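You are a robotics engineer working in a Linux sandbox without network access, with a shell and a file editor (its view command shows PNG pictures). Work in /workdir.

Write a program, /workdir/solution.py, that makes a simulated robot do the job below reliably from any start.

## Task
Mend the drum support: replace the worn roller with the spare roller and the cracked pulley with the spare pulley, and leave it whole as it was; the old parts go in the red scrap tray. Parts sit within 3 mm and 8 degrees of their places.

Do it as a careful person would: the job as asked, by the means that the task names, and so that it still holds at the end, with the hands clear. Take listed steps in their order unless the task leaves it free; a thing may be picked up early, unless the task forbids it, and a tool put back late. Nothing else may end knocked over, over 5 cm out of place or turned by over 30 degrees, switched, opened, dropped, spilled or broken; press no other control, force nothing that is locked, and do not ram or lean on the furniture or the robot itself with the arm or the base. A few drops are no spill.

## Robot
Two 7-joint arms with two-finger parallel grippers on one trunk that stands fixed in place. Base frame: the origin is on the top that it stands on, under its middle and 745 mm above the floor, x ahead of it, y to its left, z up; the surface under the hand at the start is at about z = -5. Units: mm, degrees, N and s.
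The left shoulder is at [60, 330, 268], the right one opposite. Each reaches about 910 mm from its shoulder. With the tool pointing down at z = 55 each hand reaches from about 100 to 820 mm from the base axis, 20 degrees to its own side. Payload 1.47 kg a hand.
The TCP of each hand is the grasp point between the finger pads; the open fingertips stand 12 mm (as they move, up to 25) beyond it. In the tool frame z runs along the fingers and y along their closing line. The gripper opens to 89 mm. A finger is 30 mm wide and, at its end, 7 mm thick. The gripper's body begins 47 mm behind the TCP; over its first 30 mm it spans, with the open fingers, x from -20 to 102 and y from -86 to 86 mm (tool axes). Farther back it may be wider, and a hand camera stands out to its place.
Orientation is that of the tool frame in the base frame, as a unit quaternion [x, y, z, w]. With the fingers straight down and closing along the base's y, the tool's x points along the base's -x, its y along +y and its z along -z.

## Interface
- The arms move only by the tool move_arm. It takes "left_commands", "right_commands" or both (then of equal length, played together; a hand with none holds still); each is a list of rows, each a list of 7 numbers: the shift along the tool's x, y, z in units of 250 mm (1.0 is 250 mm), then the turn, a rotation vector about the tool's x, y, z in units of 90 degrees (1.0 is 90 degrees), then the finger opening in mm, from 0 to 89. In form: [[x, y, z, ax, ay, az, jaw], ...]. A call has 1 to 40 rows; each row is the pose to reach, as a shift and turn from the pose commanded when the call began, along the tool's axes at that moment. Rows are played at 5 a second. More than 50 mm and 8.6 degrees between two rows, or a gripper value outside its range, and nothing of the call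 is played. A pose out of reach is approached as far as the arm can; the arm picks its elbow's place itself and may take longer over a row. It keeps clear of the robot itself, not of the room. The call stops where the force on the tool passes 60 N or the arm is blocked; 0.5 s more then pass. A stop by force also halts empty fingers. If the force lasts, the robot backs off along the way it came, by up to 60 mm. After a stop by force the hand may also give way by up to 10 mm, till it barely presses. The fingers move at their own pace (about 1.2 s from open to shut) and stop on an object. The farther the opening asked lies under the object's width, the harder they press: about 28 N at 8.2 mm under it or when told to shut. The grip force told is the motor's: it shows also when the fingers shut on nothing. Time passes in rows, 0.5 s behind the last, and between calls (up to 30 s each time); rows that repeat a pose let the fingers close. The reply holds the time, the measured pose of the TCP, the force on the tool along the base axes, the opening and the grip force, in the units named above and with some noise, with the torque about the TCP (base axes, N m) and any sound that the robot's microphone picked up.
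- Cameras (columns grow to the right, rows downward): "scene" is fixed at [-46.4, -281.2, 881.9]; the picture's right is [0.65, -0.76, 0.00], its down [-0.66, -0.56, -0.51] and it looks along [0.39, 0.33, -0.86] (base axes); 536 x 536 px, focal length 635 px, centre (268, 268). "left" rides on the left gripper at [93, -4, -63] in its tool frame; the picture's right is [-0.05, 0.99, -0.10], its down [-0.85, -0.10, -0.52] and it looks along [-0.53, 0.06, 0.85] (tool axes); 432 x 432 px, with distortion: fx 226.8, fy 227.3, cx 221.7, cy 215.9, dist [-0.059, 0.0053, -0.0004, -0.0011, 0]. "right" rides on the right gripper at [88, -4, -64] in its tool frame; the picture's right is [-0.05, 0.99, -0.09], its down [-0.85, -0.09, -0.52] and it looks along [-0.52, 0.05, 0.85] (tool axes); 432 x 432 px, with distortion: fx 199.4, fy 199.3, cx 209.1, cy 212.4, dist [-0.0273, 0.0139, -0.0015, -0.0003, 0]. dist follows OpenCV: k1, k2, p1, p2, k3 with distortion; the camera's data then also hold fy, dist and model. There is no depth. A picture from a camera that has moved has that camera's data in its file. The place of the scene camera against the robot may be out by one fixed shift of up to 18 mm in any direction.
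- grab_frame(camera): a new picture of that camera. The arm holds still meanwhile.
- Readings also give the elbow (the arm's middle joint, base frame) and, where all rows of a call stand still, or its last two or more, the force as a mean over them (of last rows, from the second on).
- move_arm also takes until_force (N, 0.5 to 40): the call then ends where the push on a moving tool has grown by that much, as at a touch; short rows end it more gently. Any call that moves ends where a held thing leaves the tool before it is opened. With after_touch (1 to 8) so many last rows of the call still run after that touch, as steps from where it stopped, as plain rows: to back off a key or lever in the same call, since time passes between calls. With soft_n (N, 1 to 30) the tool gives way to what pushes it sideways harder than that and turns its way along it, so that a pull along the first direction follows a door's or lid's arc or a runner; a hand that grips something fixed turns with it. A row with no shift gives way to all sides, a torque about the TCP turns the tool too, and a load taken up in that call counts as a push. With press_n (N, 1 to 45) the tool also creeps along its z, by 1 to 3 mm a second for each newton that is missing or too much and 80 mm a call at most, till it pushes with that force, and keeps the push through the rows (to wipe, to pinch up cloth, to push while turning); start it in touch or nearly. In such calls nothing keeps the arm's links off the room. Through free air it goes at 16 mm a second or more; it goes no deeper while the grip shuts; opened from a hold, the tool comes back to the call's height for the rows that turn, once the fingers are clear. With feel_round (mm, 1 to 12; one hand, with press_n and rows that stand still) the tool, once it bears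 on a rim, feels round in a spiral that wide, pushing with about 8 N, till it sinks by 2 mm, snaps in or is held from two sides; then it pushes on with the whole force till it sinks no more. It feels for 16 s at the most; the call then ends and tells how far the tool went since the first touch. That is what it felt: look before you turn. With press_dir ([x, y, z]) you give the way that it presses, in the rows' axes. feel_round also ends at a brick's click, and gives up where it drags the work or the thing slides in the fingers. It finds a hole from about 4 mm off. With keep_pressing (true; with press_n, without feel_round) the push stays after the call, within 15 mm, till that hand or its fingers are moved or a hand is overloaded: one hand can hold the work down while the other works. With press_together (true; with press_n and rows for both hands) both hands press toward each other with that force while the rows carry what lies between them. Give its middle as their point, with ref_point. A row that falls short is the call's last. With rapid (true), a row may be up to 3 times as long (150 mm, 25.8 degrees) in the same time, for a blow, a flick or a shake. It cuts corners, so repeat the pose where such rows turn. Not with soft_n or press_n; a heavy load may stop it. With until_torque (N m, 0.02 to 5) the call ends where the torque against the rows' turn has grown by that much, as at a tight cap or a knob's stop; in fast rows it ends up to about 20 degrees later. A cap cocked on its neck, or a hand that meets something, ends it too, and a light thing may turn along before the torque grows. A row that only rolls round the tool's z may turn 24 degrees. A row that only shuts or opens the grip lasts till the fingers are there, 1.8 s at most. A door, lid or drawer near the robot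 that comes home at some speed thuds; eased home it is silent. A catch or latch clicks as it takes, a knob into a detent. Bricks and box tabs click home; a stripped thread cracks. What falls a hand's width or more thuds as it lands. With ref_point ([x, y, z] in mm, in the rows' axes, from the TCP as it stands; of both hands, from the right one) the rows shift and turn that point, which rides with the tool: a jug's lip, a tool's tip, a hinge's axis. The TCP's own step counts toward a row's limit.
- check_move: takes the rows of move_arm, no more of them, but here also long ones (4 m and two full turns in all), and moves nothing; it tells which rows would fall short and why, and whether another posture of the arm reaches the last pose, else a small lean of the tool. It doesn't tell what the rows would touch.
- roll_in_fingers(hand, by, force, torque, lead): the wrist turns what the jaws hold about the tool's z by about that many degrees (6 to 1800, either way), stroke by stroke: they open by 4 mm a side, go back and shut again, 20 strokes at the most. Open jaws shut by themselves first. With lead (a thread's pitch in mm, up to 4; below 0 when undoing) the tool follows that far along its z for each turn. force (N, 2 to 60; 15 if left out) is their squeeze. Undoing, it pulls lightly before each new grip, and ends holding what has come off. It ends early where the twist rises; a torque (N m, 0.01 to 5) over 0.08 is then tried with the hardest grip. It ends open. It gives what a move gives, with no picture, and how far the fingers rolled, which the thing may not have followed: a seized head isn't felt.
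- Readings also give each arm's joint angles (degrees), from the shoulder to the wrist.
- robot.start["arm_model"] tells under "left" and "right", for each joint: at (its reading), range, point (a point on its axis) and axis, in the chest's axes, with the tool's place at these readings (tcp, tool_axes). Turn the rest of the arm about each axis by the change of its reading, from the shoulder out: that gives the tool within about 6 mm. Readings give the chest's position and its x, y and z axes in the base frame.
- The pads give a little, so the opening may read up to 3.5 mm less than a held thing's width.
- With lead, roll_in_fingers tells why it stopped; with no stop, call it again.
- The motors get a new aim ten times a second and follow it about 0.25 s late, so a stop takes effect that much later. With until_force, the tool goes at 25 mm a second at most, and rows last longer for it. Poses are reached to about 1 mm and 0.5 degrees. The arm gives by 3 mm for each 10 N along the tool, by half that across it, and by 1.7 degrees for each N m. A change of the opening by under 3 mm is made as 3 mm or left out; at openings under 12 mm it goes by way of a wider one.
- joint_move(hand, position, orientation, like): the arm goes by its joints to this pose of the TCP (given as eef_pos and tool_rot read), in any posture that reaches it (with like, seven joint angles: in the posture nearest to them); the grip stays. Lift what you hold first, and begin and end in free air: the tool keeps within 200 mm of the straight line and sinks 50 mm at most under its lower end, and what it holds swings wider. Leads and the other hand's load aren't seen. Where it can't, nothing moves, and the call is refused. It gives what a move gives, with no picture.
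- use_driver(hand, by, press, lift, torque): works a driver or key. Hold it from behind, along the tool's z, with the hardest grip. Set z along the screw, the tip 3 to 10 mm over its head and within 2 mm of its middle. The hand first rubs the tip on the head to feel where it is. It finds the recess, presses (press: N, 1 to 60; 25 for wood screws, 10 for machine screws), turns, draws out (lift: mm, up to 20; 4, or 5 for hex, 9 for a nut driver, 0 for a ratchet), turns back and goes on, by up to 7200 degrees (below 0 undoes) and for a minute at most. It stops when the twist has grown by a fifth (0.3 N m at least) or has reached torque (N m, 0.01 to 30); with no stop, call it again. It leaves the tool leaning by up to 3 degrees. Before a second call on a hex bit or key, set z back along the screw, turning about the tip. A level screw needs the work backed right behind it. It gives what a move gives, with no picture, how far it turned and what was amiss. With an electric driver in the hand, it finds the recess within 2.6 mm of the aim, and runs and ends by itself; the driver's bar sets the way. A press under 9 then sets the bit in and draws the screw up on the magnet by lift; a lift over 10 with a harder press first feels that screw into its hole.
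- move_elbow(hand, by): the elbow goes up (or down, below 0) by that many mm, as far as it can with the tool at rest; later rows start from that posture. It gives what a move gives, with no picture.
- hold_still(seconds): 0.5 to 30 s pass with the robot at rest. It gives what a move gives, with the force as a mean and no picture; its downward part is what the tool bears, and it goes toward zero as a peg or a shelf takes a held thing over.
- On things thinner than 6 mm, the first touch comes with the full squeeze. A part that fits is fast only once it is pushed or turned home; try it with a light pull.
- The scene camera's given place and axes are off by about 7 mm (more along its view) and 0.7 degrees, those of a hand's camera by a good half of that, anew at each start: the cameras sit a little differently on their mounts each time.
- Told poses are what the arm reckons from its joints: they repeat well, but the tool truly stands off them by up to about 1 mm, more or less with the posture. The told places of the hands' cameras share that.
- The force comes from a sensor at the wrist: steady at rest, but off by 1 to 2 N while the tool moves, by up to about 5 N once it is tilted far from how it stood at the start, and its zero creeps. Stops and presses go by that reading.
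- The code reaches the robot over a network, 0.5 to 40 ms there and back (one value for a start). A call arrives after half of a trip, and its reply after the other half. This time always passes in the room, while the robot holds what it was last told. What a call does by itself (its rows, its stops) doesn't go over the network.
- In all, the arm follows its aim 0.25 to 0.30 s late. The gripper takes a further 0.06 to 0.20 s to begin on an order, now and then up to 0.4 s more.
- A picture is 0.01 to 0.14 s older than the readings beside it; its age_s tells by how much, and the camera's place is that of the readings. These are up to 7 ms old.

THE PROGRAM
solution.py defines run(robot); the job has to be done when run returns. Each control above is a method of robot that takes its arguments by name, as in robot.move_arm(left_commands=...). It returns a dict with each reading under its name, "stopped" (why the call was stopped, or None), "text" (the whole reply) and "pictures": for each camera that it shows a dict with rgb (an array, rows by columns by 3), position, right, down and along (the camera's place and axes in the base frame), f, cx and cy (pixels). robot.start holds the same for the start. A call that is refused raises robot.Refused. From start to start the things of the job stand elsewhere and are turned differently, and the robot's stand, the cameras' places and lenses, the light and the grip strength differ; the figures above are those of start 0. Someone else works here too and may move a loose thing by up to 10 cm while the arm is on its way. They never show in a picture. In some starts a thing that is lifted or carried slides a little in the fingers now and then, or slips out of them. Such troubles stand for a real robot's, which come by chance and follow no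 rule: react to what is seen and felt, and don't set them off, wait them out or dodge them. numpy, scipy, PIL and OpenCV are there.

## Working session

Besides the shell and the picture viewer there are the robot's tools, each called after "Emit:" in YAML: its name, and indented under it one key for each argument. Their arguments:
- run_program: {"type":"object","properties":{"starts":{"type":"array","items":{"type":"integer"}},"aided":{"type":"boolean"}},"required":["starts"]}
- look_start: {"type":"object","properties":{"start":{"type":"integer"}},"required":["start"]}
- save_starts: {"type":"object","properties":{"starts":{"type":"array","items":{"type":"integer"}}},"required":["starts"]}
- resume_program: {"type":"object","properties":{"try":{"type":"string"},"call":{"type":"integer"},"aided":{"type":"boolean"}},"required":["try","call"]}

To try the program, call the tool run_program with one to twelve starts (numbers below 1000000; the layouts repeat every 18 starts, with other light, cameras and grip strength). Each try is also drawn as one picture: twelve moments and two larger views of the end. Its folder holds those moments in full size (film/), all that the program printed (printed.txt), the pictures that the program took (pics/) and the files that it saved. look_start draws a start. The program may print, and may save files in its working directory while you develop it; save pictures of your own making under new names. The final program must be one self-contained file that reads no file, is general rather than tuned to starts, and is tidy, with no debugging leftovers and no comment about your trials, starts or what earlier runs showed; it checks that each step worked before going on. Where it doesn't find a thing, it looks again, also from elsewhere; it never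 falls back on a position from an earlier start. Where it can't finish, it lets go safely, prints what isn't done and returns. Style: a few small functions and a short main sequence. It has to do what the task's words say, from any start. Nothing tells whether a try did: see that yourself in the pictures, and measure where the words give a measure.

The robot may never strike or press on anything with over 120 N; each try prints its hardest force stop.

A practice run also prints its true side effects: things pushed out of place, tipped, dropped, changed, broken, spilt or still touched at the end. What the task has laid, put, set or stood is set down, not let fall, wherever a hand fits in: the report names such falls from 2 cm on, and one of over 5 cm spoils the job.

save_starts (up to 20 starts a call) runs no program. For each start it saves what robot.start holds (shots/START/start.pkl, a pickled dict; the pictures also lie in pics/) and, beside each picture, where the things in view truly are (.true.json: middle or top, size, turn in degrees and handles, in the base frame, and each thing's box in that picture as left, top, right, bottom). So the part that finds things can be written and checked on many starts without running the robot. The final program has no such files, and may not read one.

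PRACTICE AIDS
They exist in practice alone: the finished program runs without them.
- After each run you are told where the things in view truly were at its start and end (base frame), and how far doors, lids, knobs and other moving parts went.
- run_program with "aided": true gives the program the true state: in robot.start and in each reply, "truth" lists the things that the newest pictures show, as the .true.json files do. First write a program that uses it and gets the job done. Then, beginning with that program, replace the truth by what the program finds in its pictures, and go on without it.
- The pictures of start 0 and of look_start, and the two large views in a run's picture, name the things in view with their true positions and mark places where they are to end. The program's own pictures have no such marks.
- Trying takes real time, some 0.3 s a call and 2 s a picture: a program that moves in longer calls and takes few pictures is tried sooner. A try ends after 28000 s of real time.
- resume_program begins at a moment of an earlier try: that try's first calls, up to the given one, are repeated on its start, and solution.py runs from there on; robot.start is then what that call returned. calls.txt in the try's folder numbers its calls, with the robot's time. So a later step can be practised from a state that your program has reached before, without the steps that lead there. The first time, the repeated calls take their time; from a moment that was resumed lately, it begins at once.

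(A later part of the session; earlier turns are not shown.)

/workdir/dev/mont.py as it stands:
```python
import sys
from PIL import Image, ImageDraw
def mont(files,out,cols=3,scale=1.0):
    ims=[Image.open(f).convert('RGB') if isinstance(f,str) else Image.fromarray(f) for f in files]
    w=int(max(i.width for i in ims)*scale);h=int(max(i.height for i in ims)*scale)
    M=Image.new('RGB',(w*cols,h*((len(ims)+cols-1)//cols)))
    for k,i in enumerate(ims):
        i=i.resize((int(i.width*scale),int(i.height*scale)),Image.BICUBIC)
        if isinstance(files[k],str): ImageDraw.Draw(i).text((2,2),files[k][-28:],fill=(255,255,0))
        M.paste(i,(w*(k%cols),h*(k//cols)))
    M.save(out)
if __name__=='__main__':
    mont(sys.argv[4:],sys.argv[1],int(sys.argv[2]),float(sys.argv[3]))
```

```bash
cd /workdir && cat dev/main.py
```

```text
"""Mend the drum support: swap the worn roller and the cracked pulley for the spares.

All parts are round, so they are found by fitting their rims to the edges in the hand
cameras' pictures. Lengths are in mm, angles in degrees and forces in N. The sizes given
here are nominal ones; the kit's real scale is measured from the spacing of its shafts.
"""
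from collections import namedtuple
from dataclasses import dataclass, field, replace
from itertools import product

import cv2
import numpy as np
from scipy.optimize import least_squares
from scipy.spatial.transform import Rotation

# rims: (radius, depth under the top face); colours: (colour, radius on the top face)
Kind = namedtuple("Kind", "name radius height rims colours")
ROLLER_RIMS = ((20.5, 0), (8.5, 0), (28.5, 0), (28.7, 18.5))
PULLEY_RIMS = ((25.8, 0), (6.4, 0), (25.8, 21))
CAP = Kind("cap", 15, 20, ((14.7, 0), (14.7, 19)), (("blue", 10),))
COLLAR = Kind("collar", 12.5, 11, ((12.2, 0), (6.3, 0), (12.2, 10)), (("brass", 9.5),))
ROLLER = Kind("sound roller", 29, 22, ROLLER_RIMS, (("white", 16), ("black", 25)))
WORN_ROLLER = Kind("worn roller", 29, 22, ROLLER_RIMS, (("brown", 14), ("brown", 25)))
PULLEY = Kind("sound pulley", 26, 22, PULLEY_RIMS, (("white", 13), ("white", 23)))
CRACKED_PULLEY = Kind("cracked pulley", 26, 22, PULLEY_RIMS, (("yellow", 20),))

LAB_RANGES = {
    "blue": ((10, -15, -128), (95, 60, -20)),
    "brass": ((20, -18, 0), (101, 28, 128)),
    "white": ((55, -20, -20), (101, 18, 32)),
    "black": ((-1, -12, -14), (42, 12, 14)),
    "brown": ((15, -5, 1), (80, 28, 58)),
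    "yellow": ((35, -22, 33), (101, 26, 128)),
    "red": ((8, 30, 8), (80, 128, 70)),
}

SPACING = 100                                # from shaft to shaft
WHEEL_FOOT = 22.4                            # heights are counted from the kit's board
SHAFT_TOP = {-1: 70, 0: 59, 1: 70}           # by seat: right, middle, left
LEVELS = (-8.5, 0, 16, 22.4, 44.4, 55.4)     # table, board, plate and places on a shaft
TRAY_FLOOR, TRAY_RIM = 3, 30
TRIES = 6

UP = np.array([0.0, 0.0, 1.0])
SLIDE, SLIDE_AND_RISE, SLIDE_AND_TURN = (np.eye(6)[k] for k in ([0, 1], [0, 1, 2], [0, 1, 5]))
RING = np.array([[np.cos(a), np.sin(a), 0] for a in np.radians(np.arange(0, 360, 10))])


class Setback(Exception):
    """A step did not work out."""


def require(condition, trouble):
    if not condition:
        raise Setback(trouble)


def unit(vectors):
    return vectors / np.maximum(np.linalg.norm(vectors, axis=-1, keepdims=True), 1e-9)


def apart(a, b):
    """Level distance between points."""
    return np.linalg.norm((a - b)[..., :2], axis=-1)


def at_height(point, z):
    return np.array([point[0], point[1], z])


def turned(angle, vectors):
    return Rotation.from_euler("z", angle, degrees=True).apply(vectors)


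def pointing_down(yaw, lean=0.0, roll=0.0):
    """Tool orientation; a positive lean takes the wrist over to the camera's side."""
    return Rotation.from_euler("ZYX", [yaw, -lean, roll], degrees=True) * Rotation.from_quat([0, 1, 0, 0])


def fingertip(gap):
    """How far the fingertips stand beyond the TCP at this opening."""
    return np.interp(gap, [0, 20, 40, 50, 60, 75, 89], [24.3, 24.9, 24, 22.6, 21, 17.1, 12.1])


# ---------------------------------------------------------------- pictures

def edge_field(lab):
    """Edge directions as (cos, sin) of twice the normal's angle, about 1 long on an edge."""
    gx, gy = cv2.Scharr(lab, -1, 1, 0) / 32, cv2.Scharr(lab, -1, 0, 1) / 32
    xx, yy, xy = (gx * gx).sum(2), (gy * gy).sum(2), (gx * gy).sum(2)
    peak = cv2.GaussianBlur(cv2.dilate(xx + yy, np.ones((3, 3))), (0, 0), 0.7)
    return np.dstack([xx - yy, 2 * xy]) / (peak + 1)[..., None]


def coloured(lab, colour):
    low, high = LAB_RANGES[colour]
    return ((lab > low) & (lab < high)).all(-1).astype(np.float32)


def level_grid(centre, reach):
    """A level square of points 1 mm apart, x along its rows."""
    steps = np.arange(-reach, reach + 1.0)
    return centre + np.stack(np.meshgrid(steps, steps, 0.0), -1)[:, :, 0]


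def ring_mean(image, radius, weight=np.ones_like):
    """The mean over a ring round each pixel, weighted by a function of twice the bearing."""
    y, x = np.mgrid[-36:37, -36:37]
    ring = np.exp(-2 * (np.hypot(x, y) - radius) ** 2)
    return cv2.filter2D(image, -1, ring * weight(2 * np.arctan2(y, x)) / ring.sum())


class View:
    """One picture and the camera that took it."""

    def __init__(self, picture, mount):
        self.picture = picture
        rgb = cv2.GaussianBlur(np.asarray(picture["rgb"], np.float32) / 255, (0, 0), 0.8)
        self.lab = cv2.cvtColor(rgb, cv2.COLOR_RGB2Lab)
        self.edges = edge_field(self.lab)
        self.correct(mount)

    def correct(self, mount):
        """Shift and turn the told camera pose by the camera's error on its mount."""
        axes = np.array([self.picture[key] for key in ("right", "down", "along")], float)
        self.eye = self.picture["position"] + mount[:3] @ axes
        self.axes = Rotation.from_rotvec(mount[3:], degrees=True).as_matrix() @ axes

    def project(self, points):
        lens = self.picture
        local = (points - self.eye) @ self.axes.T
        x, y = np.moveaxis(np.clip(local[..., :2] / np.maximum(local[..., 2:], 1), -3, 3), -1, 0)
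        k1, k2, p1, p2, k3 = lens.get("dist", np.zeros(5))
        r2 = np.minimum(x * x + y * y, 4)
        gain = 1 + r2 * (k1 + r2 * (k2 + r2 * k3))
        u = x * gain + 2 * p1 * x * y + p2 * (r2 + 2 * x * x)
        v = y * gain + 2 * p2 * x * y + p1 * (r2 + 2 * y * y)
        return np.stack([lens["cx"] + lens["f"] * u, lens["cy"] + lens.get("fy", lens["f"]) * v], -1)

    def sample(self, image, points, unseen=0.0):
        """The image's values at a two-dimensional array of points."""
        pixels = self.project(points).astype(np.float32)
        return cv2.remap(image, pixels, None, cv2.INTER_LINEAR, borderValue=unseen)

    def clutter(self, points):
        """For each row of points, the share that does not lie on plain ground."""
        busy = (np.linalg.norm(self.edges, axis=2) > 0.6) | (self.lab[..., 0] < 14)
        busy = cv2.dilate(busy.astype(np.float32), np.ones((3, 3)))
        return self.sample(busy, points, unseen=1.0).mean(1)

    def likeness(self, kind, scale, centre):
        """How much of a part's top face has the colours that it should have."""
        top = centre + UP * kind.height * scale / 2
        return min(coloured(self.sample(self.lab, top + RING[None] * radius * scale), colour).mean()
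                   for colour, radius in kind.colours)

    def sightings(self, kind, scale, near, reach):
        """(score, centre) of the upright parts of a kind round a point and level with it."""
        rise = UP * kind.height * scale / 2
        grid = level_grid(near + rise, reach)
        lab = cv2.GaussianBlur(self.sample(self.lab, grid), (0, 0), 0.7)
        cos, sin = cv2.split(edge_field(lab))
        score = np.mean([ring_mean(cos, radius * scale, np.cos) + ring_mean(sin, radius * scale, np.sin)
                         for radius, depth in kind.rims if depth == 0], 0)
        for colour, radius in kind.colours:
            score *= ring_mean(coloured(lab, colour), radius * scale) > 0.65
        peaks = (score > 0.3) & (score == cv2.dilate(score, np.ones((21, 21))))
        return sorted(zip(score[peaks], grid[peaks] - rise), key=lambda seen: -seen[0])

    def outline(self, kind, scale, centre):
        """Points on the visible edges of an upright part, and the edges' directions."""
        top = centre + UP * kind.height * scale / 2
        points, tangents = [], []
        for radius, depth in np.array(kind.rims) * scale:
            outward = RING[(RING @ (self.eye - top) > radius) | (depth == 0)]
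            points.append(top - UP * depth + outward * radius)
            tangents.append(np.cross(UP, outward))
        return np.vstack(points), np.vstack(tangents)


def fit(views, shapes, scale, motions, reach):
    """Move (kind, centre) shapes as one body till their outlines lie on the pictures' edges.

    Returns the best mix of the given motions (shift, then turn about the shapes' middle)
    and the share of the outline that finds an edge there.
    """
    pivot = np.mean([centre for _, centre in shapes], 0)
    outlines = [[np.vstack(rows) for rows in zip(*(view.outline(kind, scale, centre) for kind, centre in shapes))]
                for view in views]
    random, best = np.random.default_rng(0), np.zeros(6)
    for spread in np.geomspace(reach, 0.15, 8):
        trials = np.vstack([best, best + random.uniform(-spread, spread, (400, len(motions))) @ motions])
        turns = Rotation.from_rotvec(-trials[:, 3:], degrees=True).as_matrix()
        hits = []
        for view, (points, tangents) in zip(views, outlines):
            moved = (points - pivot) @ turns + (pivot + trials[:, :3])[:, None]
            tx, ty = unit(view.project(moved[0] + 0.1 * tangents @ turns[0]) - view.project(moved[0])).T
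            hits.append((view.sample(view.edges, moved) * np.c_[ty * ty - tx * tx, -2 * tx * ty]).sum(2))
        scores = np.hstack(hits).clip(0).mean(1)
        best = trials[scores.argmax()]
    return best, scores.max()


# ---------------------------------------------------------------- the things and the hands

@dataclass(eq=False)
class Part:
    kind: Kind
    centre: np.ndarray = None                          # where it last was, if off the support
    blocked_yaws: list = field(default_factory=list)   # grasps that met an obstacle


@dataclass
class Support:
    origin: np.ndarray   # on the board under the middle shaft
    yaw: float           # the direction from its front to its back
    scale: float
    stacks: dict         # the parts on each seat, lowest first

    def point(self, along, back=0.0, up=0.0):
        return self.origin + turned(self.yaw, [back, along, up]) * self.scale

    def local(self, points):
        """(back, along, up) of points."""
        return turned(-self.yaw, points - self.origin) / self.scale

    def place(self, seat, part):
        """The centre of a part on a seat, where it is or would come next."""
        stack = self.stacks[seat]
        below = stack[:stack.index(part)] if part in stack else stack
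        return self.point(seat * SPACING, up=WHEEL_FOOT + sum(p.kind.height for p in below) + part.kind.height / 2)

    def bears(self, point, level):
        """Whether a part could rest at this level there: on the bench, the plate or a shaft."""
        back, along, _ = np.abs(self.local(point))
        if level >= WHEEL_FOOT:
            return np.hypot(back, min(along, abs(along - SPACING))) < 6
        return level <= 0 or (back < 55 and along < 160)

    def seat_of(self, part):
        return next((seat for seat, stack in self.stacks.items() if part in stack), None)

    def shapes(self, which=slice(None)):
        """(kind, centre) of the mounted parts."""
        return [(part.kind, self.place(seat, part)) for seat, stack in self.stacks.items() for part in stack[which]]

    def tops(self):
        return self.shapes(slice(-1, None))

    def cap_top(self, seat):
        return self.place(seat, self.stacks[seat][-1]) + UP * CAP.height * self.scale / 2


class Hand:
    """One arm with its gripper and camera; side is 1 for the left and -1 for the right."""

    def __init__(self, robot, side):
        self.robot, self.side, self.name = robot, side, "left" if side > 0 else "right"
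        self.shoulder = np.array([60.0, 330.0 * side, 268.0])
        self.mount = np.zeros(6)
        self.jaw, self.resting, self.snapped = 89.0, False, False
        self.load, self.load_offset, self.load_lean = None, np.zeros(3), 0.0
        self.read(robot.start)
        self.clear_z = 200.0   # from this height on, the fingers pass over the work

    def read(self, reply, aim=None):
        """Take in a reply; a position that was aimed at and reached steadies the reading."""
        self.pos = np.array(reply[self.name + "_eef_pos"], float)
        if aim is not None and not reply["stopped"] and np.linalg.norm(aim - self.pos) < 2:
            self.pos += 0.6 * (aim - self.pos)
        self.rot = Rotation.from_quat(reply[self.name + "_tool_rot"])
        self.elbow_out = self.side * (reply[self.name + "_elbow"][1] - self.shoulder[1])
        self.gap = reply[self.name + "_finger_gap"]
        self.snapped |= any(line.startswith("heard") and "snap" in line for line in reply["text"].splitlines())
        if self.load:
            self.load.centre = self.pos + self.rot.apply(self.load_offset)
            if "left the tool" in reply["text"] or self.gap < self.jaw + 3:
                self.load, self.load_lean = None, 0.0
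                raise Setback("it slipped out of the fingers")
        return reply["stopped"]

    def play(self, rows, aim=None, **options):
        self.resting = False
        return self.read(self.robot.move_arm(**{self.name + "_commands": rows}, **options), aim)

    def angles(self):
        """Yaw, lean and roll, the yaw counted round the way that the wrist can turn."""
        yaw, pitch, roll = (self.rot * pointing_down(0).inv()).as_euler("ZYX", degrees=True)
        return np.array([self.side * ((self.side * yaw + 20) % 360 - 20), -pitch, roll])

    def bearing(self, point):
        """How far inward from straight ahead the arm swings to reach a point."""
        x, y, _ = point - self.shoulder
        return np.degrees(np.arctan2(-self.side * y, x))

    def easy_yaw(self, point, facing):
        """A yaw that keeps the camera in front of the work and the wrist off its stop."""
        return self.side * max(self.side * facing + 35, 65 - self.bearing(point))

    def rows(self, pos, yaw=None, lean=0.0, step=30):
        start = self.angles()
        turn = np.zeros(3) if yaw is None else [yaw, lean, 0] - start
        count = int(min(40, 1 + max(np.linalg.norm(pos - self.pos) / step, np.linalg.norm(turn) / 7.5)))
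        rows = []
        for share in np.arange(1, count + 1) / count:
            shift = self.rot.inv().apply(pos - self.pos) * share
            twist = (self.rot.inv() * pointing_down(*(start + turn * share))).as_rotvec(degrees=True)
            rows.append(np.r_[shift / 250, twist / 90, self.jaw].tolist())
        return rows

    def move(self, pos, yaw=None, lean=0.0, step=30):
        rows = self.rows(pos, yaw, lean, step)
        stopped = self.play((rows + rows[-1:])[:40], pos)
        require(not stopped, f"the {self.name} arm was stopped: {stopped}")

    def rise(self, more=0):
        if self.pos[2] < self.clear_z + more - 3:
            self.move(at_height(self.pos, self.clear_z + more), step=10 if self.load else 20)

    def swing(self, pos, yaw, lean=0.0):
        """Go a long way by the joints, into a posture with the elbow inward, away from the room."""
        bearing, tuck = self.bearing(pos), np.interp(apart(pos, self.shoulder), [280, 380, 440], [55, 35, 0])
        posture = [bearing - tuck, -20, tuck, 130, 0, 60, bearing + self.side * yaw - 190]
< truncated lines 325-553 >
...at_height(near, z), reach)[:8]:
            ray = unit(centre - view.eye)
            known = any(np.linalg.norm(np.cross(other - centre, ray)) < 18 for other in others)
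            if support.bears(centre, level) and not known:
                shift, score = fit([view], [(kind, centre)], support.scale, SLIDE, 1.5)
                if score > best_score:
                    best, best_score = centre + shift[:3], score
    return best


def find(job, part):
    """Find a loose part; returns a view from above it."""
    support, kind = job.support, part.kind
    near = support.point(-300 * np.sign(support.local(job.tray)[1])) if part.centre is None else part.centre
    near = at_height(near, support.point(0, up=kind.height)[2])
    for view, aim in search(job, near, *((300, 22) if part.centre is None else (200, 14))):
        centre = spot(job, view, part, aim, 240)
        if centre is not None and (apart(centre, aim) > 25 or view.eye[2] - centre[2] > 250):
            view = job.hand_for(centre).look_at(centre, 200, support.yaw, 14)
            centre = spot(job, view, part, centre, 80)
        if centre is not None:
            part.centre = centre
            return view
    raise Setback(f"the {kind.name} is not to be seen")


def find_tray(job):
    """Find the red tray; returns the view, the direction of its length and its half sizes."""
    support = job.support
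    near = support.point(270, up=TRAY_RIM) if job.tray is None else job.tray
    for view, aim in search(job, near, 300, 20):
        for _ in range(3):
            grid = level_grid(aim, 300)
            red = coloured(view.sample(view.lab, grid), "red").astype(np.uint8)
            patches, _ = cv2.findContours(red, cv2.RETR_EXTERNAL, cv2.CHAIN_APPROX_SIMPLE)
            patch = max(patches, key=cv2.contourArea, default=None)
            if patch is None or cv2.contourArea(patch) < 7000:
                break
            middle, (length, width), angle = cv2.minAreaRect(patch)
            centre = grid[0, 0] + [*middle, 0]
            if apart(centre, aim) < 25 and min(length, width) > 85:
                job.tray = centre
                return view, angle + 90 * (width > length), np.sort([length, width])[::-1] / 2
            view, aim = job.hand_for(centre).look_at(centre, 300, support.yaw, 20), centre
    raise Setback("the red tray is not to be seen")


def clearest(view, places, radius, costs=0.0):
    """Of some places, the one with the least lying on and round it."""
    disc = np.vstack([RING * r for r in np.linspace(3, radius, 14)])
    return places[np.argmin(view.clutter(places[:, None] + disc) + costs)]


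def in_tray(job, part):
    find(job, part)
    _, angle, half_sizes = find_tray(job)
    return (np.abs(turned(-angle, part.centre - job.tray)[:2]) < half_sizes - 15).all()


# ---------------------------------------------------------------- taking and leaving parts

def grasp_point(job, part, yaw, lean):
    """Where the TCP goes for the pads to cover a part with the fingertips just above its foot."""
    radius, height = part.kind.radius * job.support.scale, part.kind.height * job.support.scale
    tips = part.centre + UP * (1.5 + 15 * np.sin(np.radians(lean)) - height / 2)
    pos = tips - pointing_down(yaw, lean).apply([0, 0, fingertip(2 * radius)])
    return pos


def choose_grasp(job, hand, part, view):
    """The yaw and lean in reach at which fingers and camera have the most room."""
    support, radius = job.support, part.kind.radius * job.support.scale
    pads = [(x, side * (radius + y), 0) for x in range(-18, 19, 3) for y in range(7, 20, 2) for side in (1, -1)]
    body = [(-100, 0, 0), (-60, 0, 0), (0, 60, 0), (0, -60, 0)]
    easy, options = hand.easy_yaw(part.centre, support.yaw), []
    for yaw, lean in product(hand.side * np.arange(abs(easy), 285, 15), (0, 8, 16, 24)):
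        pos = grasp_point(job, part, yaw, lean)
        if apart(pos - pointing_down(yaw, lean).apply([0, 0, 200]), hand.shoulder) > 195:
            back, along, _ = support.local(part.centre + turned(yaw, body)).T
            room = np.hypot(back, np.maximum(abs(along) - SPACING, 0)).min()
            cost = view.clutter(part.centre + turned(yaw, pads)[None])[0] + max(0, 45 - room) / 100
            cost += sum(0.3 * np.cos(np.radians(yaw - blocked)) ** 8 for blocked in part.blocked_yaws)
            options.append((cost + abs(yaw - easy) / 2000 + lean / 50, yaw, lean))
    for _, yaw, lean in sorted(options)[:30]:
        if hand.reaches(grasp_point(job, part, yaw, lean), yaw, lean):
            return yaw, lean
    raise Setback(f"the {part.kind.name} is out of reach")


def grip(job, hand, part):
    """Lower the open fingers round a part, shut them and see how the part sits in them."""
    scale, (yaw, lean, _) = job.support.scale, hand.angles()
    pos = grasp_point(job, part, yaw, lean)
    hand.feel_to(pos, force=5)
    if hand.pos[2] > pos[2] + part.kind.height / 3:
        part.blocked_yaws.append(yaw)
        raise Setback("the fingers met something on their way down")
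    if hand.pos[2] > pos[2] + 1:
        hand.move(hand.pos + UP * (1 + fingertip(2 * part.kind.radius * scale) - fingertip(hand.gap)))
    hand.set_jaw(2 * part.kind.radius * scale - 11)
    if abs(hand.gap - 2 * part.kind.radius * scale) > 4.5:
        hand.set_jaw(hand.jaw + 23)
        raise Setback("it was not between the fingers")
    across = hand.rot.apply([0, 1, 0])
    view = hand.look()
    motion, score = fit([view], [(part.kind, part.centre)], scale, SLIDE, 2)
    tilted, better = fit([view], [(part.kind, part.centre)], scale, np.vstack([SLIDE, np.r_[0, 0, 0, 4 * across]]), 3)
    if better > score + 0.1 and abs(tilted[3:] @ across) > 5:
        motion = tilted
    hand.load, hand.load_lean = part, lean + motion[3:] @ across
    hand.load_offset = hand.rot.inv().apply(part.centre + motion[:3] - hand.pos)


def hold_down(job, hand, seat):
    """Keep the support on the board with shut fingers on a cap, leaning away from the other hand."""
    yaw, lean = job.support.yaw + hand.side * 240, 20
    rot = pointing_down(yaw, lean)
    pos = job.support.cap_top(seat) - rot.apply([12, 0, fingertip(0)])
    hand.jaw = 0.0
    hand.travel(pos + UP * 35, yaw, lean)
    hand.feel_to(pos - UP * 8, force=3)
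    require(abs(hand.pos[2] - pos[2]) < 6, "the support could not be held down")
    hand.press(30, 1.6, soft_n=2, keep_pressing=True)


def take_off(job, hand, part, seat):
    """Grip the top part of a stack; a cap is pulled loose while the other hand holds the support."""
    support, helper = job.support, job.hands[-hand.side]
    locate_support(job, hand)
    hand.jaw = 2 * part.kind.radius * support.scale + 12
    line_up(job, hand, seat, hand.clear_z)
    part.centre = support.place(seat, part)
    if part.kind is CAP:
        hold_down(job, helper, seat + helper.side)
    grip(job, hand, part)
    if part.kind is CAP:
        hand.move(hand.pos + UP * 14, step=1.5)
        require(part.centre[2] > support.place(seat, part)[2] + 8, "the cap did not come loose")
    support.stacks[seat].remove(part)
    job.loose.append(part)
    job.rest(helper)


def pick_up(job, hand, part, view):
    """Grip a loose part, after a second look from over it has given its height."""
    support, kind = job.support, part.kind
    yaw, lean = choose_grasp(job, hand, part, view)
    hand.jaw = 2 * kind.radius * support.scale + 12
    hand.travel(grasp_point(job, part, yaw, lean) + UP * 50, yaw, lean)
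    close = hand.look()
    along_ray = np.r_[2 * unit(part.centre - view.eye), 0, 0, 0]
    shift, _ = fit([view, close], [(kind, part.centre)], support.scale, np.vstack([SLIDE / 3, along_ray]), 5)
    back, along, up = support.local(part.centre + shift[:3])
    usual = min(np.add(LEVELS, kind.height / 2), key=lambda level: abs(level - up))
    centre = support.point(along, back, usual if abs(usual - up) < 60 / kind.radius else up)
    shift, score = fit([close], [(kind, centre)], support.scale, SLIDE, 1.5)
    require(score > 0.3 and close.likeness(kind, support.scale, centre) > 0.6, "it is no longer where it was seen")
    part.centre = centre + shift[:3]
    hand.move(at_height(grasp_point(job, part, yaw, lean), hand.pos[2]), yaw, lean)
    grip(job, hand, part)


def take(job, part, goal):
    """Get a part into the hand that suits its way to a goal, and lift it."""
    hand = next((hand for hand in job.hands.values() if hand.load is part), None)
    seat = job.support.seat_of(part)
    if seat is not None:
        if hand:
            hand.release()
        hand = job.use(job.worn_seat) if part.kind is CAP else job.hand_for(job.support.place(seat, part), goal)
        take_off(job, hand, part, seat)
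    elif not hand:
        view = find(job, part)
        hand = job.hand_for(part.centre, goal)
        pick_up(job, hand, part, view)
    hand.rise()
    return job.use(hand.side)


def set_down(job, hand, place, yaw):
    """Lower the load on to a place till it bears, and let go."""
    centre = place + UP * hand.load.kind.height * job.support.scale / 2
    pos = centre - pointing_down(yaw, hand.load_lean).apply(hand.load_offset)
    hand.travel(pos, yaw, hand.load_lean)
    hand.feel_to(pos - UP * 15)
    require(hand.pos[2] < pos[2] + 10, "something is in the way where it was to be set down")
    hand.release()
    hand.rise()


def thread(job, hand, seat):
    """Slide the load down a shaft, feeling for the bore if it lands on the shaft's end."""
    support, part = job.support, hand.load
    home = support.place(seat, part)[2]
    entry = support.point(0, up=SHAFT_TOP[seat] + part.kind.height / 2)[2]
    locate_support(job, hand)
    line_up(job, hand, seat, entry + 9 - pointing_down(0, hand.load_lean).apply(hand.load_offset)[2])
    hand.feel_to(hand.pos - UP * (part.centre[2] - home + 2))
    if part.centre[2] > entry - 3:
        hand.press(8, 0, feel_round=5)
    for force in (5, 8):
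        if home + 3.5 < part.centre[2] < entry - 2:
            hand.press(force, 1 + (part.centre[2] - home) / 5, soft_n=1)
    require(part.centre[2] < home + 9, "it did not go down the shaft")
    hand.release()
    support.stacks[seat].append(part)
    job.loose = [other for other in job.loose if other is not part]
    hand.rise()


def press_home(job, hand, seat):
    """Push on a cap with shut fingers, harder and harder, till it clicks."""
    pos = job.support.cap_top(seat) + UP * fingertip(0)
    hand.travel(pos, hand.easy_yaw(pos, job.support.yaw))
    hand.set_jaw(0)
    hand.feel_to(pos - UP * 5, force=3)
    for force in (14, 26, 38, 45, 45):
        if not hand.snapped:
            hand.press(force, 1.4, soft_n=2)
    hand.rise()
    require(hand.snapped, "the cap did not click")


# ---------------------------------------------------------------- the steps of the job

def park(job, part):
    """Set a part down on a free place in front of the support."""
    support = job.support
    places = np.array([support.point(along, -92) for along in np.linspace(75, -105, 13) * job.worn_seat])
    cramped = sum(apart(places, hand.shoulder) < 210 for hand in job.hands.values())
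    view = job.use(job.worn_seat).look_at(support.point(0, -92), 250, support.yaw, 18)
    place = clearest(view, places, 50, cramped + np.arange(len(places)) * 0.003)
    hand = take(job, part, place)
    set_down(job, hand, place, hand.easy_yaw(place, support.yaw))


def scrap(job, part):
    """Lay a part in the emptier half of the tray, the fingers across its diagonal."""
    view, angle, (half_length, _) = find_tray(job)
    floor = at_height(job.tray, job.support.point(0, up=TRAY_FLOOR)[2])
    place = clearest(view, floor + np.outer([0.4, -0.4], turned(angle, [half_length, 0, 0])), 35)
    hand = take(job, part, place)
    easy = hand.easy_yaw(place, job.support.yaw)
    set_down(job, hand, place, easy + hand.side * (hand.side * (angle + 45 - easy) % 90))
    require(in_tray(job, part), "it does not lie in the tray")


def mount(job, part, seat):
    """Put a part on a shaft and check that it sits there; a cap is pressed till it clicks."""
    support = job.support
    if any(hand.load for hand in job.hands.values()):
        park(job, part)
    hand = job.use(job.worn_seat) if part in support.stacks[seat] else take(job, part, support.place(seat, part))
    hand.snapped = False
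    if hand.load:
        thread(job, hand, seat)
    if part.kind is CAP and not hand.snapped:
        press_home(job, hand, seat)
    centre = support.place(seat, part)
    view = hand.look_at(centre, 170, support.yaw, 14)
    if not any(apart(seen, centre) < 6 for _, seen in view.sightings(part.kind, support.scale, centre, 50)):
        support.stacks[seat].remove(part)
        raise Setback("it does not sit on its shaft")


def plan(job):
    """The steps of the job as (what is to be done, function, arguments)."""
    seat = job.worn_seat
    worn, collar, roller_cap = job.support.stacks[seat]
    cracked, pulley_cap = job.support.stacks[0]
    return [
        ("take the roller's cap off", park, roller_cap),
        ("take the collar off", park, collar),
        ("scrap the worn roller", scrap, worn),
        ("fit the spare roller", mount, Part(ROLLER), seat),
        ("take the pulley's cap off", park, pulley_cap),
        ("scrap the cracked pulley", scrap, cracked),
        ("fit the spare pulley", mount, Part(PULLEY), 0),
        ("put the collar back", mount, collar, seat),
        ("put the roller's cap back", mount, roller_cap, seat),
        ("put the pulley's cap back", mount, pulley_cap, 0),
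        ("check that both old parts lie in the tray", check_tray, worn, cracked),
    ]


def check_tray(job, *parts):
    for part in parts:
        if any(hand.load is part for hand in job.hands.values()) or not in_tray(job, part):
            scrap(job, part)


def attempt(job, title, step, *arguments):
    """Do a step, beginning it afresh after each setback; tells whether it got done."""
    for _ in range(TRIES):
        try:
            for hand in job.hands.values():
                hand.rise()
            step(job, *arguments)
            return True
        except Setback as trouble:
            print(f"Setback in the step '{title}': {trouble}.")
    return False


def stand_clear(job):
    """Set down whatever is still held and take both hands away."""
    for hand in job.hands.values():
        if hand.load:
            park(job, hand.load)
    for hand in job.hands.values():
        hand.jaw = 89.0
        job.rest(hand)


def run(robot):
    job = Job(robot)
    if not attempt(job, "survey the support", survey):
        print("Not done: the support could not be surveyed, so nothing was replaced.")
        return
    steps = plan(job)
    while steps and attempt(job, *steps[0]):
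        del steps[0]
    attempt(job, "stand clear", stand_clear)
    print("Not done: " + "; ".join(step[0] for step in steps) + "." if steps else "The drum support is mended.")
```

```bash
cd /workdir && ls runs | tail -20 && python3 dev/tr.py 016 2>&1 | head -150; cat dev/tr.py
```

```text
011_start6
011_start8
011_start9
012_start18
012_start19
012_start3
012_start8
013_start36
014_start10
014_start19
014_start7
014_start8
016_start13
016_start15
016_start2
016_start21
016_start22
016_start23
016_start24
016_start7
016_start13 cpu17 elb 340/-354 j6 24/29 j7 126/140 feel[151] slide[] heard pop pop snap14 snap14 side 3@69
016_start15 cpu11 elb 385/-309 j6 23/23 j7 139/143 feel[152, 234] slide[235, 236] heard pop pop side 4@172
016_start2 cpu16 elb 376/-345 j6 22/25 j7 144/137 feel[] slide[] heard pop pop snap14 snap14 side 4@69
016_start21 cpu18 elb 408/-343 j6 23/22 j7 148/144 feel[] slide[237, 238] heard pop pop thud snap14 snap14 side 3@256
    256 mount>park>set_down>travel>swing ['stopped (right hand): the held thing left the tool; the commanded pose is now the measured']
016_start22 cpu18 elb 350/-485 j6 22/21 j7 136/145 feel[] slide[] heard pop pop snap14 snap26 side 4@298
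016_start23 cpu17 elb 375/-344 j6 22/28 j7 144/137 feel[] slide[] heard pop pop snap38 snap26 side 3@71
    252 mount>take>rise>move ['stopped in row 7 (left hand): the held thing left the tool; the commanded pose is now the ']
016_start24 cpu16 elb 357/-358 j6 24/24 j7 132/137 feel[153] slide[] heard pop pop snap38 snap45 side 7@296
016_start7 cpu16 elb 379/-344 j6 22/26 j7 136/139 feel[] slide[] heard pop pop snap snap14 side 3@172
import sys,pickle,numpy as np,glob
np.set_printoptions(suppress=True,precision=1,linewidth=220)
def extra(r): return [l[:90] for l in r['text'].split('\n') if not l.startswith(('left_','right_','chest','clock','left joints','right joints','head pan')) and 'as much as was asked' not in l and l]
def side(e):
    k=e['kw'];return k.get('hand') or k.get('camera') or ('left' if 'left_commands' in k else 'right')
def show(L,a,b,pat=''):
    for i,e in enumerate(L[a:b],a+1):
        if pat not in e['where']:continue
        r=e['r'];s=side(e);o={k:v for k,v in e['kw'].items() if k in('until_force','press_n','feel_round')}
        if s+'_eef_pos' in r: print(i,'>'.join(e['where'].split('>')[-2:]),s[0],np.array(r[s+'_eef_pos']),'F',np.array(r[s+'_force']),'g',r[s+'_finger_gap'],o or '',[x[:60] for x in extra(r)] or '')
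        else: print(i,'>'.join(e['where'].split('>')[-3:]),s[0],e['sup'][0],round(e['sup'][1],2),extra(r)[:1] if e['call']=='check_move' else '')
def summary(run):
    L=pickle.load(open(run+'/trace.pkl','rb'));R=[e for e in L if 'left_elbow' in e['r']][2:]
    J=lambda s,k:np.array([e['r'][s+'_joint angles'][k] for e in R])
    o=f"{run[5:]} cpu{L[-1]['cpu']-L[0]['cpu']:.0f} elb {max(e['r']['left_elbow'][1] for e in R):.0f}/{min(e['r']['right_elbow'][1] for e in R):.0f} j6 {J('left',5).min():.0f}/{J('right',5).min():.0f} j7 {abs(J('left',6)).max():.0f}/{abs(J('right',6)).max():.0f}"
    o+=' feel'+str([i+1 for i,e in enumerate(L) if 'feel_round' in e['kw']])+' slide'+str([i+1 for i,e in enumerate(L) if e['kw'].get('soft_n')==1])
    o+=' heard '+' '.join(l[7:]+str(e['kw'].get('press_n','')) for e in L for l in e['r']['text'].split('\n') if l.startswith('heard'))
    F=[(np.hypot(*e['r'][s+'_force'][:2]),i+1) for i,e in enumerate(L) if 'left_force' in e['r'] for s in('left','right')]
    o+=' side %.0f@%d'%max(F)
    print(o)
    for i,e in enumerate(L):
        x=[l for l in extra(e['r']) if any(w in l for w in('short','leant','blocked','left the tool','force stop','clear of'))]
        if x and e['call']!='check_move':print('   ',i+1,e['where'][-40:],x)
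if __name__=='__main__':
    if len(sys.argv)==2:
        for r in sorted(glob.glob(f'runs/{sys.argv[1]}*')):summary(r)
    else: show(pickle.load(open(glob.glob(f'runs/{sys.argv[1]}')[0]+'/trace.pkl','rb')),int(sys.argv[2])-1,int(sys.argv[3]),*sys.argv[4:])
def load(run): return pickle.load(open(glob.glob(f'runs/{run}')[0]+'/trace.pkl','rb'))
def picfile(run,L,i):
    F=sorted([f for f in glob.glob(f'runs/{run}/pics/*.png') if '/000_' not in f],key=lambda f:int(f.split('/')[-1].split('_')[0]))
    I=[k for k,e in enumerate(L) if e['call']=='grab_frame'];F=F[len(F)-len(I):]
    return F[I.index(i-1)]
def view(run,L,i):
    import main;from PIL import Image
    e=L[i-1];s=side(e);return main.View(dict(e['r']['pics'][s],rgb=np.array(Image.open(picfile(run,L,i)).convert('RGB'))),e['mounts'][s])
```

```bash
cd /workdir && sed -n 258,420p dev/main.py
```

```text
        self.robot, self.side, self.name = robot, side, "left" if side > 0 else "right"
        self.shoulder = np.array([60.0, 330.0 * side, 268.0])
        self.mount = np.zeros(6)
        self.jaw, self.resting, self.snapped = 89.0, False, False
        self.load, self.load_offset, self.load_lean = None, np.zeros(3), 0.0
        self.read(robot.start)
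        self.clear_z = 200.0   # from this height on, the fingers pass over the work

    def read(self, reply, aim=None):
        """Take in a reply; a position that was aimed at and reached steadies the reading."""
        self.pos = np.array(reply[self.name + "_eef_pos"], float)
        if aim is not None and not reply["stopped"] and np.linalg.norm(aim - self.pos) < 2:
            self.pos += 0.6 * (aim - self.pos)
        self.rot = Rotation.from_quat(reply[self.name + "_tool_rot"])
        self.elbow_out = self.side * (reply[self.name + "_elbow"][1] - self.shoulder[1])
        self.gap = reply[self.name + "_finger_gap"]
        self.snapped |= any(line.startswith("heard") and "snap" in line for line in reply["text"].splitlines())
        if self.load:
            self.load.centre = self.pos + self.rot.apply(self.load_offset)
            if "left the tool" in reply["text"] or self.gap < self.jaw + 3:
                self.load, self.load_lean = None, 0.0
                raise Setback("it slipped out of the fingers")
        return reply["stopped"]

    def play(self, rows, aim=None, **options):
        self.resting = False
        return self.read(self.robot.move_arm(**{self.name + "_commands": rows}, **options), aim)

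    def angles(self):
        """Yaw, lean and roll, the yaw counted round the way that the wrist can turn."""
        yaw, pitch, roll = (self.rot * pointing_down(0).inv()).as_euler("ZYX", degrees=True)
        return np.array([self.side * ((self.side * yaw + 20) % 360 - 20), -pitch, roll])

    def bearing(self, point):
        """How far inward from straight ahead the arm swings to reach a point."""
        x, y, _ = point - self.shoulder
        return np.degrees(np.arctan2(-self.side * y, x))

    def easy_yaw(self, point, facing):
        """A yaw that keeps the camera in front of the work and the wrist off its stop."""
        return self.side * max(self.side * facing + 35, 65 - self.bearing(point))

    def rows(self, pos, yaw=None, lean=0.0, step=30):
        start = self.angles()
        turn = np.zeros(3) if yaw is None else [yaw, lean, 0] - start
        count = int(min(40, 1 + max(np.linalg.norm(pos - self.pos) / step, np.linalg.norm(turn) / 7.5)))
        rows = []
        for share in np.arange(1, count + 1) / count:
            shift = self.rot.inv().apply(pos - self.pos) * share
            twist = (self.rot.inv() * pointing_down(*(start + turn * share))).as_rotvec(degrees=True)
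            rows.append(np.r_[shift / 250, twist / 90, self.jaw].tolist())
        return rows

    def move(self, pos, yaw=None, lean=0.0, step=30):
        rows = self.rows(pos, yaw, lean, step)
        stopped = self.play((rows + rows[-1:])[:40], pos)
        require(not stopped, f"the {self.name} arm was stopped: {stopped}")

    def rise(self, more=0):
        if self.pos[2] < self.clear_z + more - 3:
            self.move(at_height(self.pos, self.clear_z + more), step=10 if self.load else 20)

    def swing(self, pos, yaw, lean=0.0):
        """Go a long way by the joints, into a posture with the elbow inward, away from the room."""
        bearing, tuck = self.bearing(pos), np.interp(apart(pos, self.shoulder), [280, 380, 440], [55, 35, 0])
        posture = [bearing - tuck, -20, tuck, 130, 0, 60, bearing + self.side * yaw - 190]
        self.rise(40)
        try:
            reply = self.robot.joint_move(hand=self.name, position=pos.tolist(), like=list(map(float, posture)),
                                          orientation=pointing_down(yaw, lean).as_quat().tolist())
        except self.robot.Refused:
            return self.move(pos, yaw, lean, step=10)
        require(not self.read(reply, pos), f"the {self.name} arm was stopped: {reply['stopped']}")

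    def travel(self, pos, yaw, lean=0.0):
        """Go to a point, or to above it, passing over the work."""
        if apart(pos, self.pos) > 115 or abs(yaw - self.angles()[0]) > 30 or self.elbow_out > 0:
            self.swing(at_height(pos, max(pos[2], self.clear_z + 40)), yaw, lean)
        self.rise()
        self.move(at_height(pos, max(pos[2], self.clear_z)), yaw, lean)

    def reaches(self, pos, yaw, lean):
        reply = self.robot.check_move(**{self.name + "_commands": self.rows(pos, yaw, lean)})
        return "every row is in reach" in reply["text"]

    def feel_to(self, pos, force=4):
        """Go slowly toward a point till something is touched."""
        self.play(self.rows(pos, step=force), pos, until_force=force)

    def press(self, force, seconds, **options):
        self.play([[0, 0, 0, 0, 0, 0, self.jaw]] * int(np.clip(5 * seconds, 2, 40)), press_n=force,
                  press_dir=self.rot.inv().apply(-UP).tolist(), **options)

    def set_jaw(self, opening):
        self.jaw = float(np.clip(opening, 0, 89))
        self.play([[0, 0, 0, 0, 0, 0, self.jaw]] * 2, self.pos)

    def release(self):
        self.load, self.load_lean = None, 0.0
        self.set_jaw(self.gap + 10)

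    def look(self):
        return View(self.robot.grab_frame(camera=self.name)["pictures"][self.name], self.mount)

    def look_at(self, point, height, facing, slant=22, turn=0):
        """Look at a point from a height above it, slanting by an angle from the vertical."""
        yaw = self.easy_yaw(point, facing) + self.side * turn
        pos = point + turned(yaw, [90 - height * np.tan(np.radians(slant)), 0, height - 63])
        pos += unit(at_height(pos - self.shoulder, 0)) * max(0, 240 - apart(pos, self.shoulder))
        if not self.load:
            self.jaw = 89.0
        self.travel(pos, yaw)
        return self.look()


class Job:
    """The two hands and what is known about the things."""

    def __init__(self, robot):
        self.hands = {side: Hand(robot, side) for side in (1, -1)}
        kinds = {-1: (ROLLER, COLLAR, CAP), 0: (CRACKED_PULLEY, CAP), 1: (ROLLER, COLLAR, CAP)}
        self.support = Support(np.zeros(3), 0.0, 1.0, {seat: list(map(Part, kinds[seat])) for seat in kinds})
        self.worn_seat = self.tray = None
        self.loose = []

    def rest(self, hand):
        if not hand.resting:
            pos = at_height(self.support.point(310 * hand.side, 50), 240)
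            hand.swing(pos, hand.easy_yaw(pos, self.support.yaw), hand.load_lean)
            hand.resting = True

    def use(self, side):
        """The hand of one side, with the other one out of its way."""
        self.rest(self.hands[-side])
        return self.hands[side]

    def hand_for(self, *points):
        return self.use(1 if self.support.local(np.mean(points, 0))[1] > -45 else -1)


# ---------------------------------------------------------------- finding the support

def match_support(view, support, near, reach, tolerance):
    """The support as placed by the top parts of its two outermost stacks, or None."""
    seats = [seat for seat, stack in support.stacks.items() if stack]
    tops = support.tops()
    right, left = (view.sightings(kind, support.scale, at_height(near, centre[2]), reach)[:8]
                   for kind, centre in (tops[0], tops[-1]))
    best, best_score = None, 0.3
    for (_, a), (_, b) in product(right, left):
        scale = apart(a, b) / (SPACING * (seats[-1] - seats[0]))
        yaw = np.degrees(np.arctan2(a[0] - b[0], b[1] - a[1]))
        if abs(scale - support.scale) < tolerance and abs(yaw - support.yaw) < 75:
            origin = at_height(a + (a - b) * seats[0] / (seats[-1] - seats[0]), support.origin[2])
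            guess = replace(support, origin=origin, yaw=yaw, scale=scale)
            score = fit([view], guess.shapes(), scale, SLIDE, 2)[1]
            if score > best_score:
                best, best_score = guess, score
    return best


def find_support(job):
    """Look the bench over till the support is seen, and take its height by touch."""
```

```bash
cd /workdir && sed -n 420,500p dev/main.py; wc dev/main.py; cat dev/trace.py; cat dev/tgrip.py
```

```text
    """Look the bench over till the support is seen, and take its height by touch."""
    for hand in job.hands.values():
        hand.swing(np.array([330.0, 270.0 * hand.side, 260.0]), 50 * hand.side)
    hand, nominal = job.hands[1], job.support
    for x, y in ((340, 20), (340, 140), (340, -90), (260, 20), (420, 20)):
        view = hand.look_at(np.array([x, y, 60.0]), 320, 0)
        guesses = (match_support(view, replace(nominal, scale=scale), np.array([x, y, 0.0]), 330, 0.08)
                   for scale in (0.97, 0.9, 1.04))
        job.support = next(filter(None, guesses), nominal)
        if job.support is not nominal:
            break
    require(job.support is not nominal, "the drum support is not to be seen")
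    support, hand = job.support, job.use(1)
    touch = support.cap_top(0) + UP * fingertip(0)
    for each in job.hands.values():
        each.clear_z = touch[2] + 45
    hand.jaw = 0.0
    hand.travel(touch, hand.easy_yaw(touch, support.yaw))
    hand.feel_to(touch - UP * 20, force=3)
    require(hand.pos[2] > touch[2] - 18, "the middle cap was not felt")
    support.origin[2] += hand.pos[2] - touch[2]
    for each in job.hands.values():
        each.clear_z = hand.pos[2] + 26


def adjust(job, hand, seen):
    """Solve for the support's place and size and the camera's mount from (view, seat, pixel)."""
    touched = job.support.cap_top(0)[2]

    def misfit(values):
        support = job.support
        support.origin[:2], support.yaw, support.scale, hand.mount = values[:2], values[2], values[3], values[4:]
        support.origin[2] += touched - support.cap_top(0)[2]
        errors = [hand.mount / [4, 4, 5, 0.4, 0.4, 0.4]]
        for view, seat, pixel in seen:
            view.correct(hand.mount)
            centre = support.place(seat, support.stacks[seat][-1])
            errors.append((view.project(centre) - pixel) * np.linalg.norm(centre - view.eye) / view.picture["f"] / 0.4)
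        return np.concatenate(errors)

    first = np.r_[job.support.origin[:2], job.support.yaw, job.support.scale, hand.mount]
    misfit(least_squares(misfit, first, loss="soft_l1", x_scale="jac").x)


def calibrate(job, hand):
    """Learn how a camera sits on its hand by looking at the three caps from several sides."""
    support, views, seen = job.support, [], []
    for height, slant, turn in ((270, 20, 0), (170, 25, 90), (150, 25, 170), (115, 38, 170),
                                (115, 38, 85), (115, 38, 0), (150, 25, 0)):
        view = hand.look_at(support.cap_top(0), height, support.yaw, slant, turn)
        views.append(view)
        for seat, (_, centre) in zip(support.stacks, support.tops()):
            for _, rough in view.sightings(CAP, support.scale, centre, 45)[:1]:
                shift, score = fit([view], [(CAP, rough)], support.scale, SLIDE, 2)
                if score > 0.55:
                    seen.append((view, seat, view.project(rough + shift[:3])))
        if len(seen) > 2:
            adjust(job, hand, seen)
    require(len(seen) > 9, f"the {hand.name} camera does not see the caps well")
    return views[0]


def survey(job):
    """Find the support, calibrate both cameras on it and tell which roller is worn."""
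    find_support(job)
    views = [calibrate(job, job.use(side)) for side in (1, -1)]
    support = job.support

    def tyre_lightness(seat):
        tyre = support.point(seat * SPACING, up=WHEEL_FOOT + ROLLER.height) + RING[None] * 25 * support.scale
        return np.median([view.sample(view.lab, tyre)[..., 0] for view in views])

    job.worn_seat = max((1, -1), key=tyre_lightness)
    require(tyre_lightness(job.worn_seat) > tyre_lightness(-job.worn_seat) + 6, "neither roller looks worn")
    support.stacks[job.worn_seat][0].kind = WORN_ROLLER


def locate_support(job, hand):
    """See where the support stands now: it is loose on its board."""
    support = job.support
    for height, turn in ((150, 0), (220, 40), (300, 0)):
  875  5092 40923 dev/main.py


# DEVTRACE
import pickle as _pk, time as _time
_run = run
def run(robot):
    log = []
    class Spy:
        def __getattr__(self, name):
            real = getattr(robot, name)
            if name in ('start', 'Refused'): return real
            def call(**kw):
                import inspect
                where = '>'.join(f.function for f in inspect.stack(0)[1:9][::-1] if f.function not in ('run', 'attempt', '<module>', 'play', 'main'))
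                r = real(**kw)
                keep = {k: v for k, v in r.items() if k != 'pictures'}
                keep['pics'] = {c: {k: v for k, v in p.items() if k != 'rgb'} for c, p in r.get('pictures', {}).items()}
                j = JOB[0]
                log.append(dict(call=name, where=where, kw=kw, r=keep, cpu=_time.process_time(), sup=(j.support.origin.copy(), j.support.yaw, j.support.scale),
                                mounts={h.name: h.mount.copy() for h in j.hands.values()},
                                loads={h.name: (h.load.kind.name, h.load_offset.copy(), h.load_lean) for h in j.hands.values() if h.load}))
                return r
            return call
    JOB = []
    init = Job.__init__
    def spy_init(self, robot):
        init(self, robot); JOB.append(self)
    Job.__init__ = spy_init
    try: _run(Spy())
    finally:
        Job.__init__ = init
        _pk.dump(log, open('trace.pkl', 'wb'))
import sys; sys.path[:0]=['dev']
from tr import *
from main import *
from tshow import crop
from mont import mont
N={'cap':('retaining cap',CAP),'collar':('thrust collar',COLLAR),'sound roller':('spare roller',ROLLER),'sound pulley':('spare pulley',PULLEY)}
ims=[]
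for run in sorted(r[5:] for p in sys.argv[1:] for r in glob.glob(f'runs/{p}*')):
    L=load(run);o=[]
    for i,e in enumerate(L):
        if e['where'].endswith('pick_up>grip>look') and 'mount' in e['where']:
            s=side(e);n,off,lean=L[i+1]['loads'][s];r=L[i-1]['r'];p=np.array(r[s+'_eef_pos']);R=Rotation.from_quat(r[s+'_tool_rot'])
            t=min([t for t in e['r'].get('truth',[]) if t['name']==N[n][0]],key=lambda t:np.linalg.norm(t['centre']-p),default={'centre':p})
            o.append(f"{n[-6:]} {off} {R.inv().apply(t['centre']-p)} {lean:.0f}")
            if n=='collar':
                v=view(run,L,i+1);c=p+R.apply(off);ims.append(crop(v,c,v.outline(COLLAR,e['sup'][2],c)[0],22))
    print(run,*o,sep=' | ')
mont(ims,'tmp/m.png',4,1)
```

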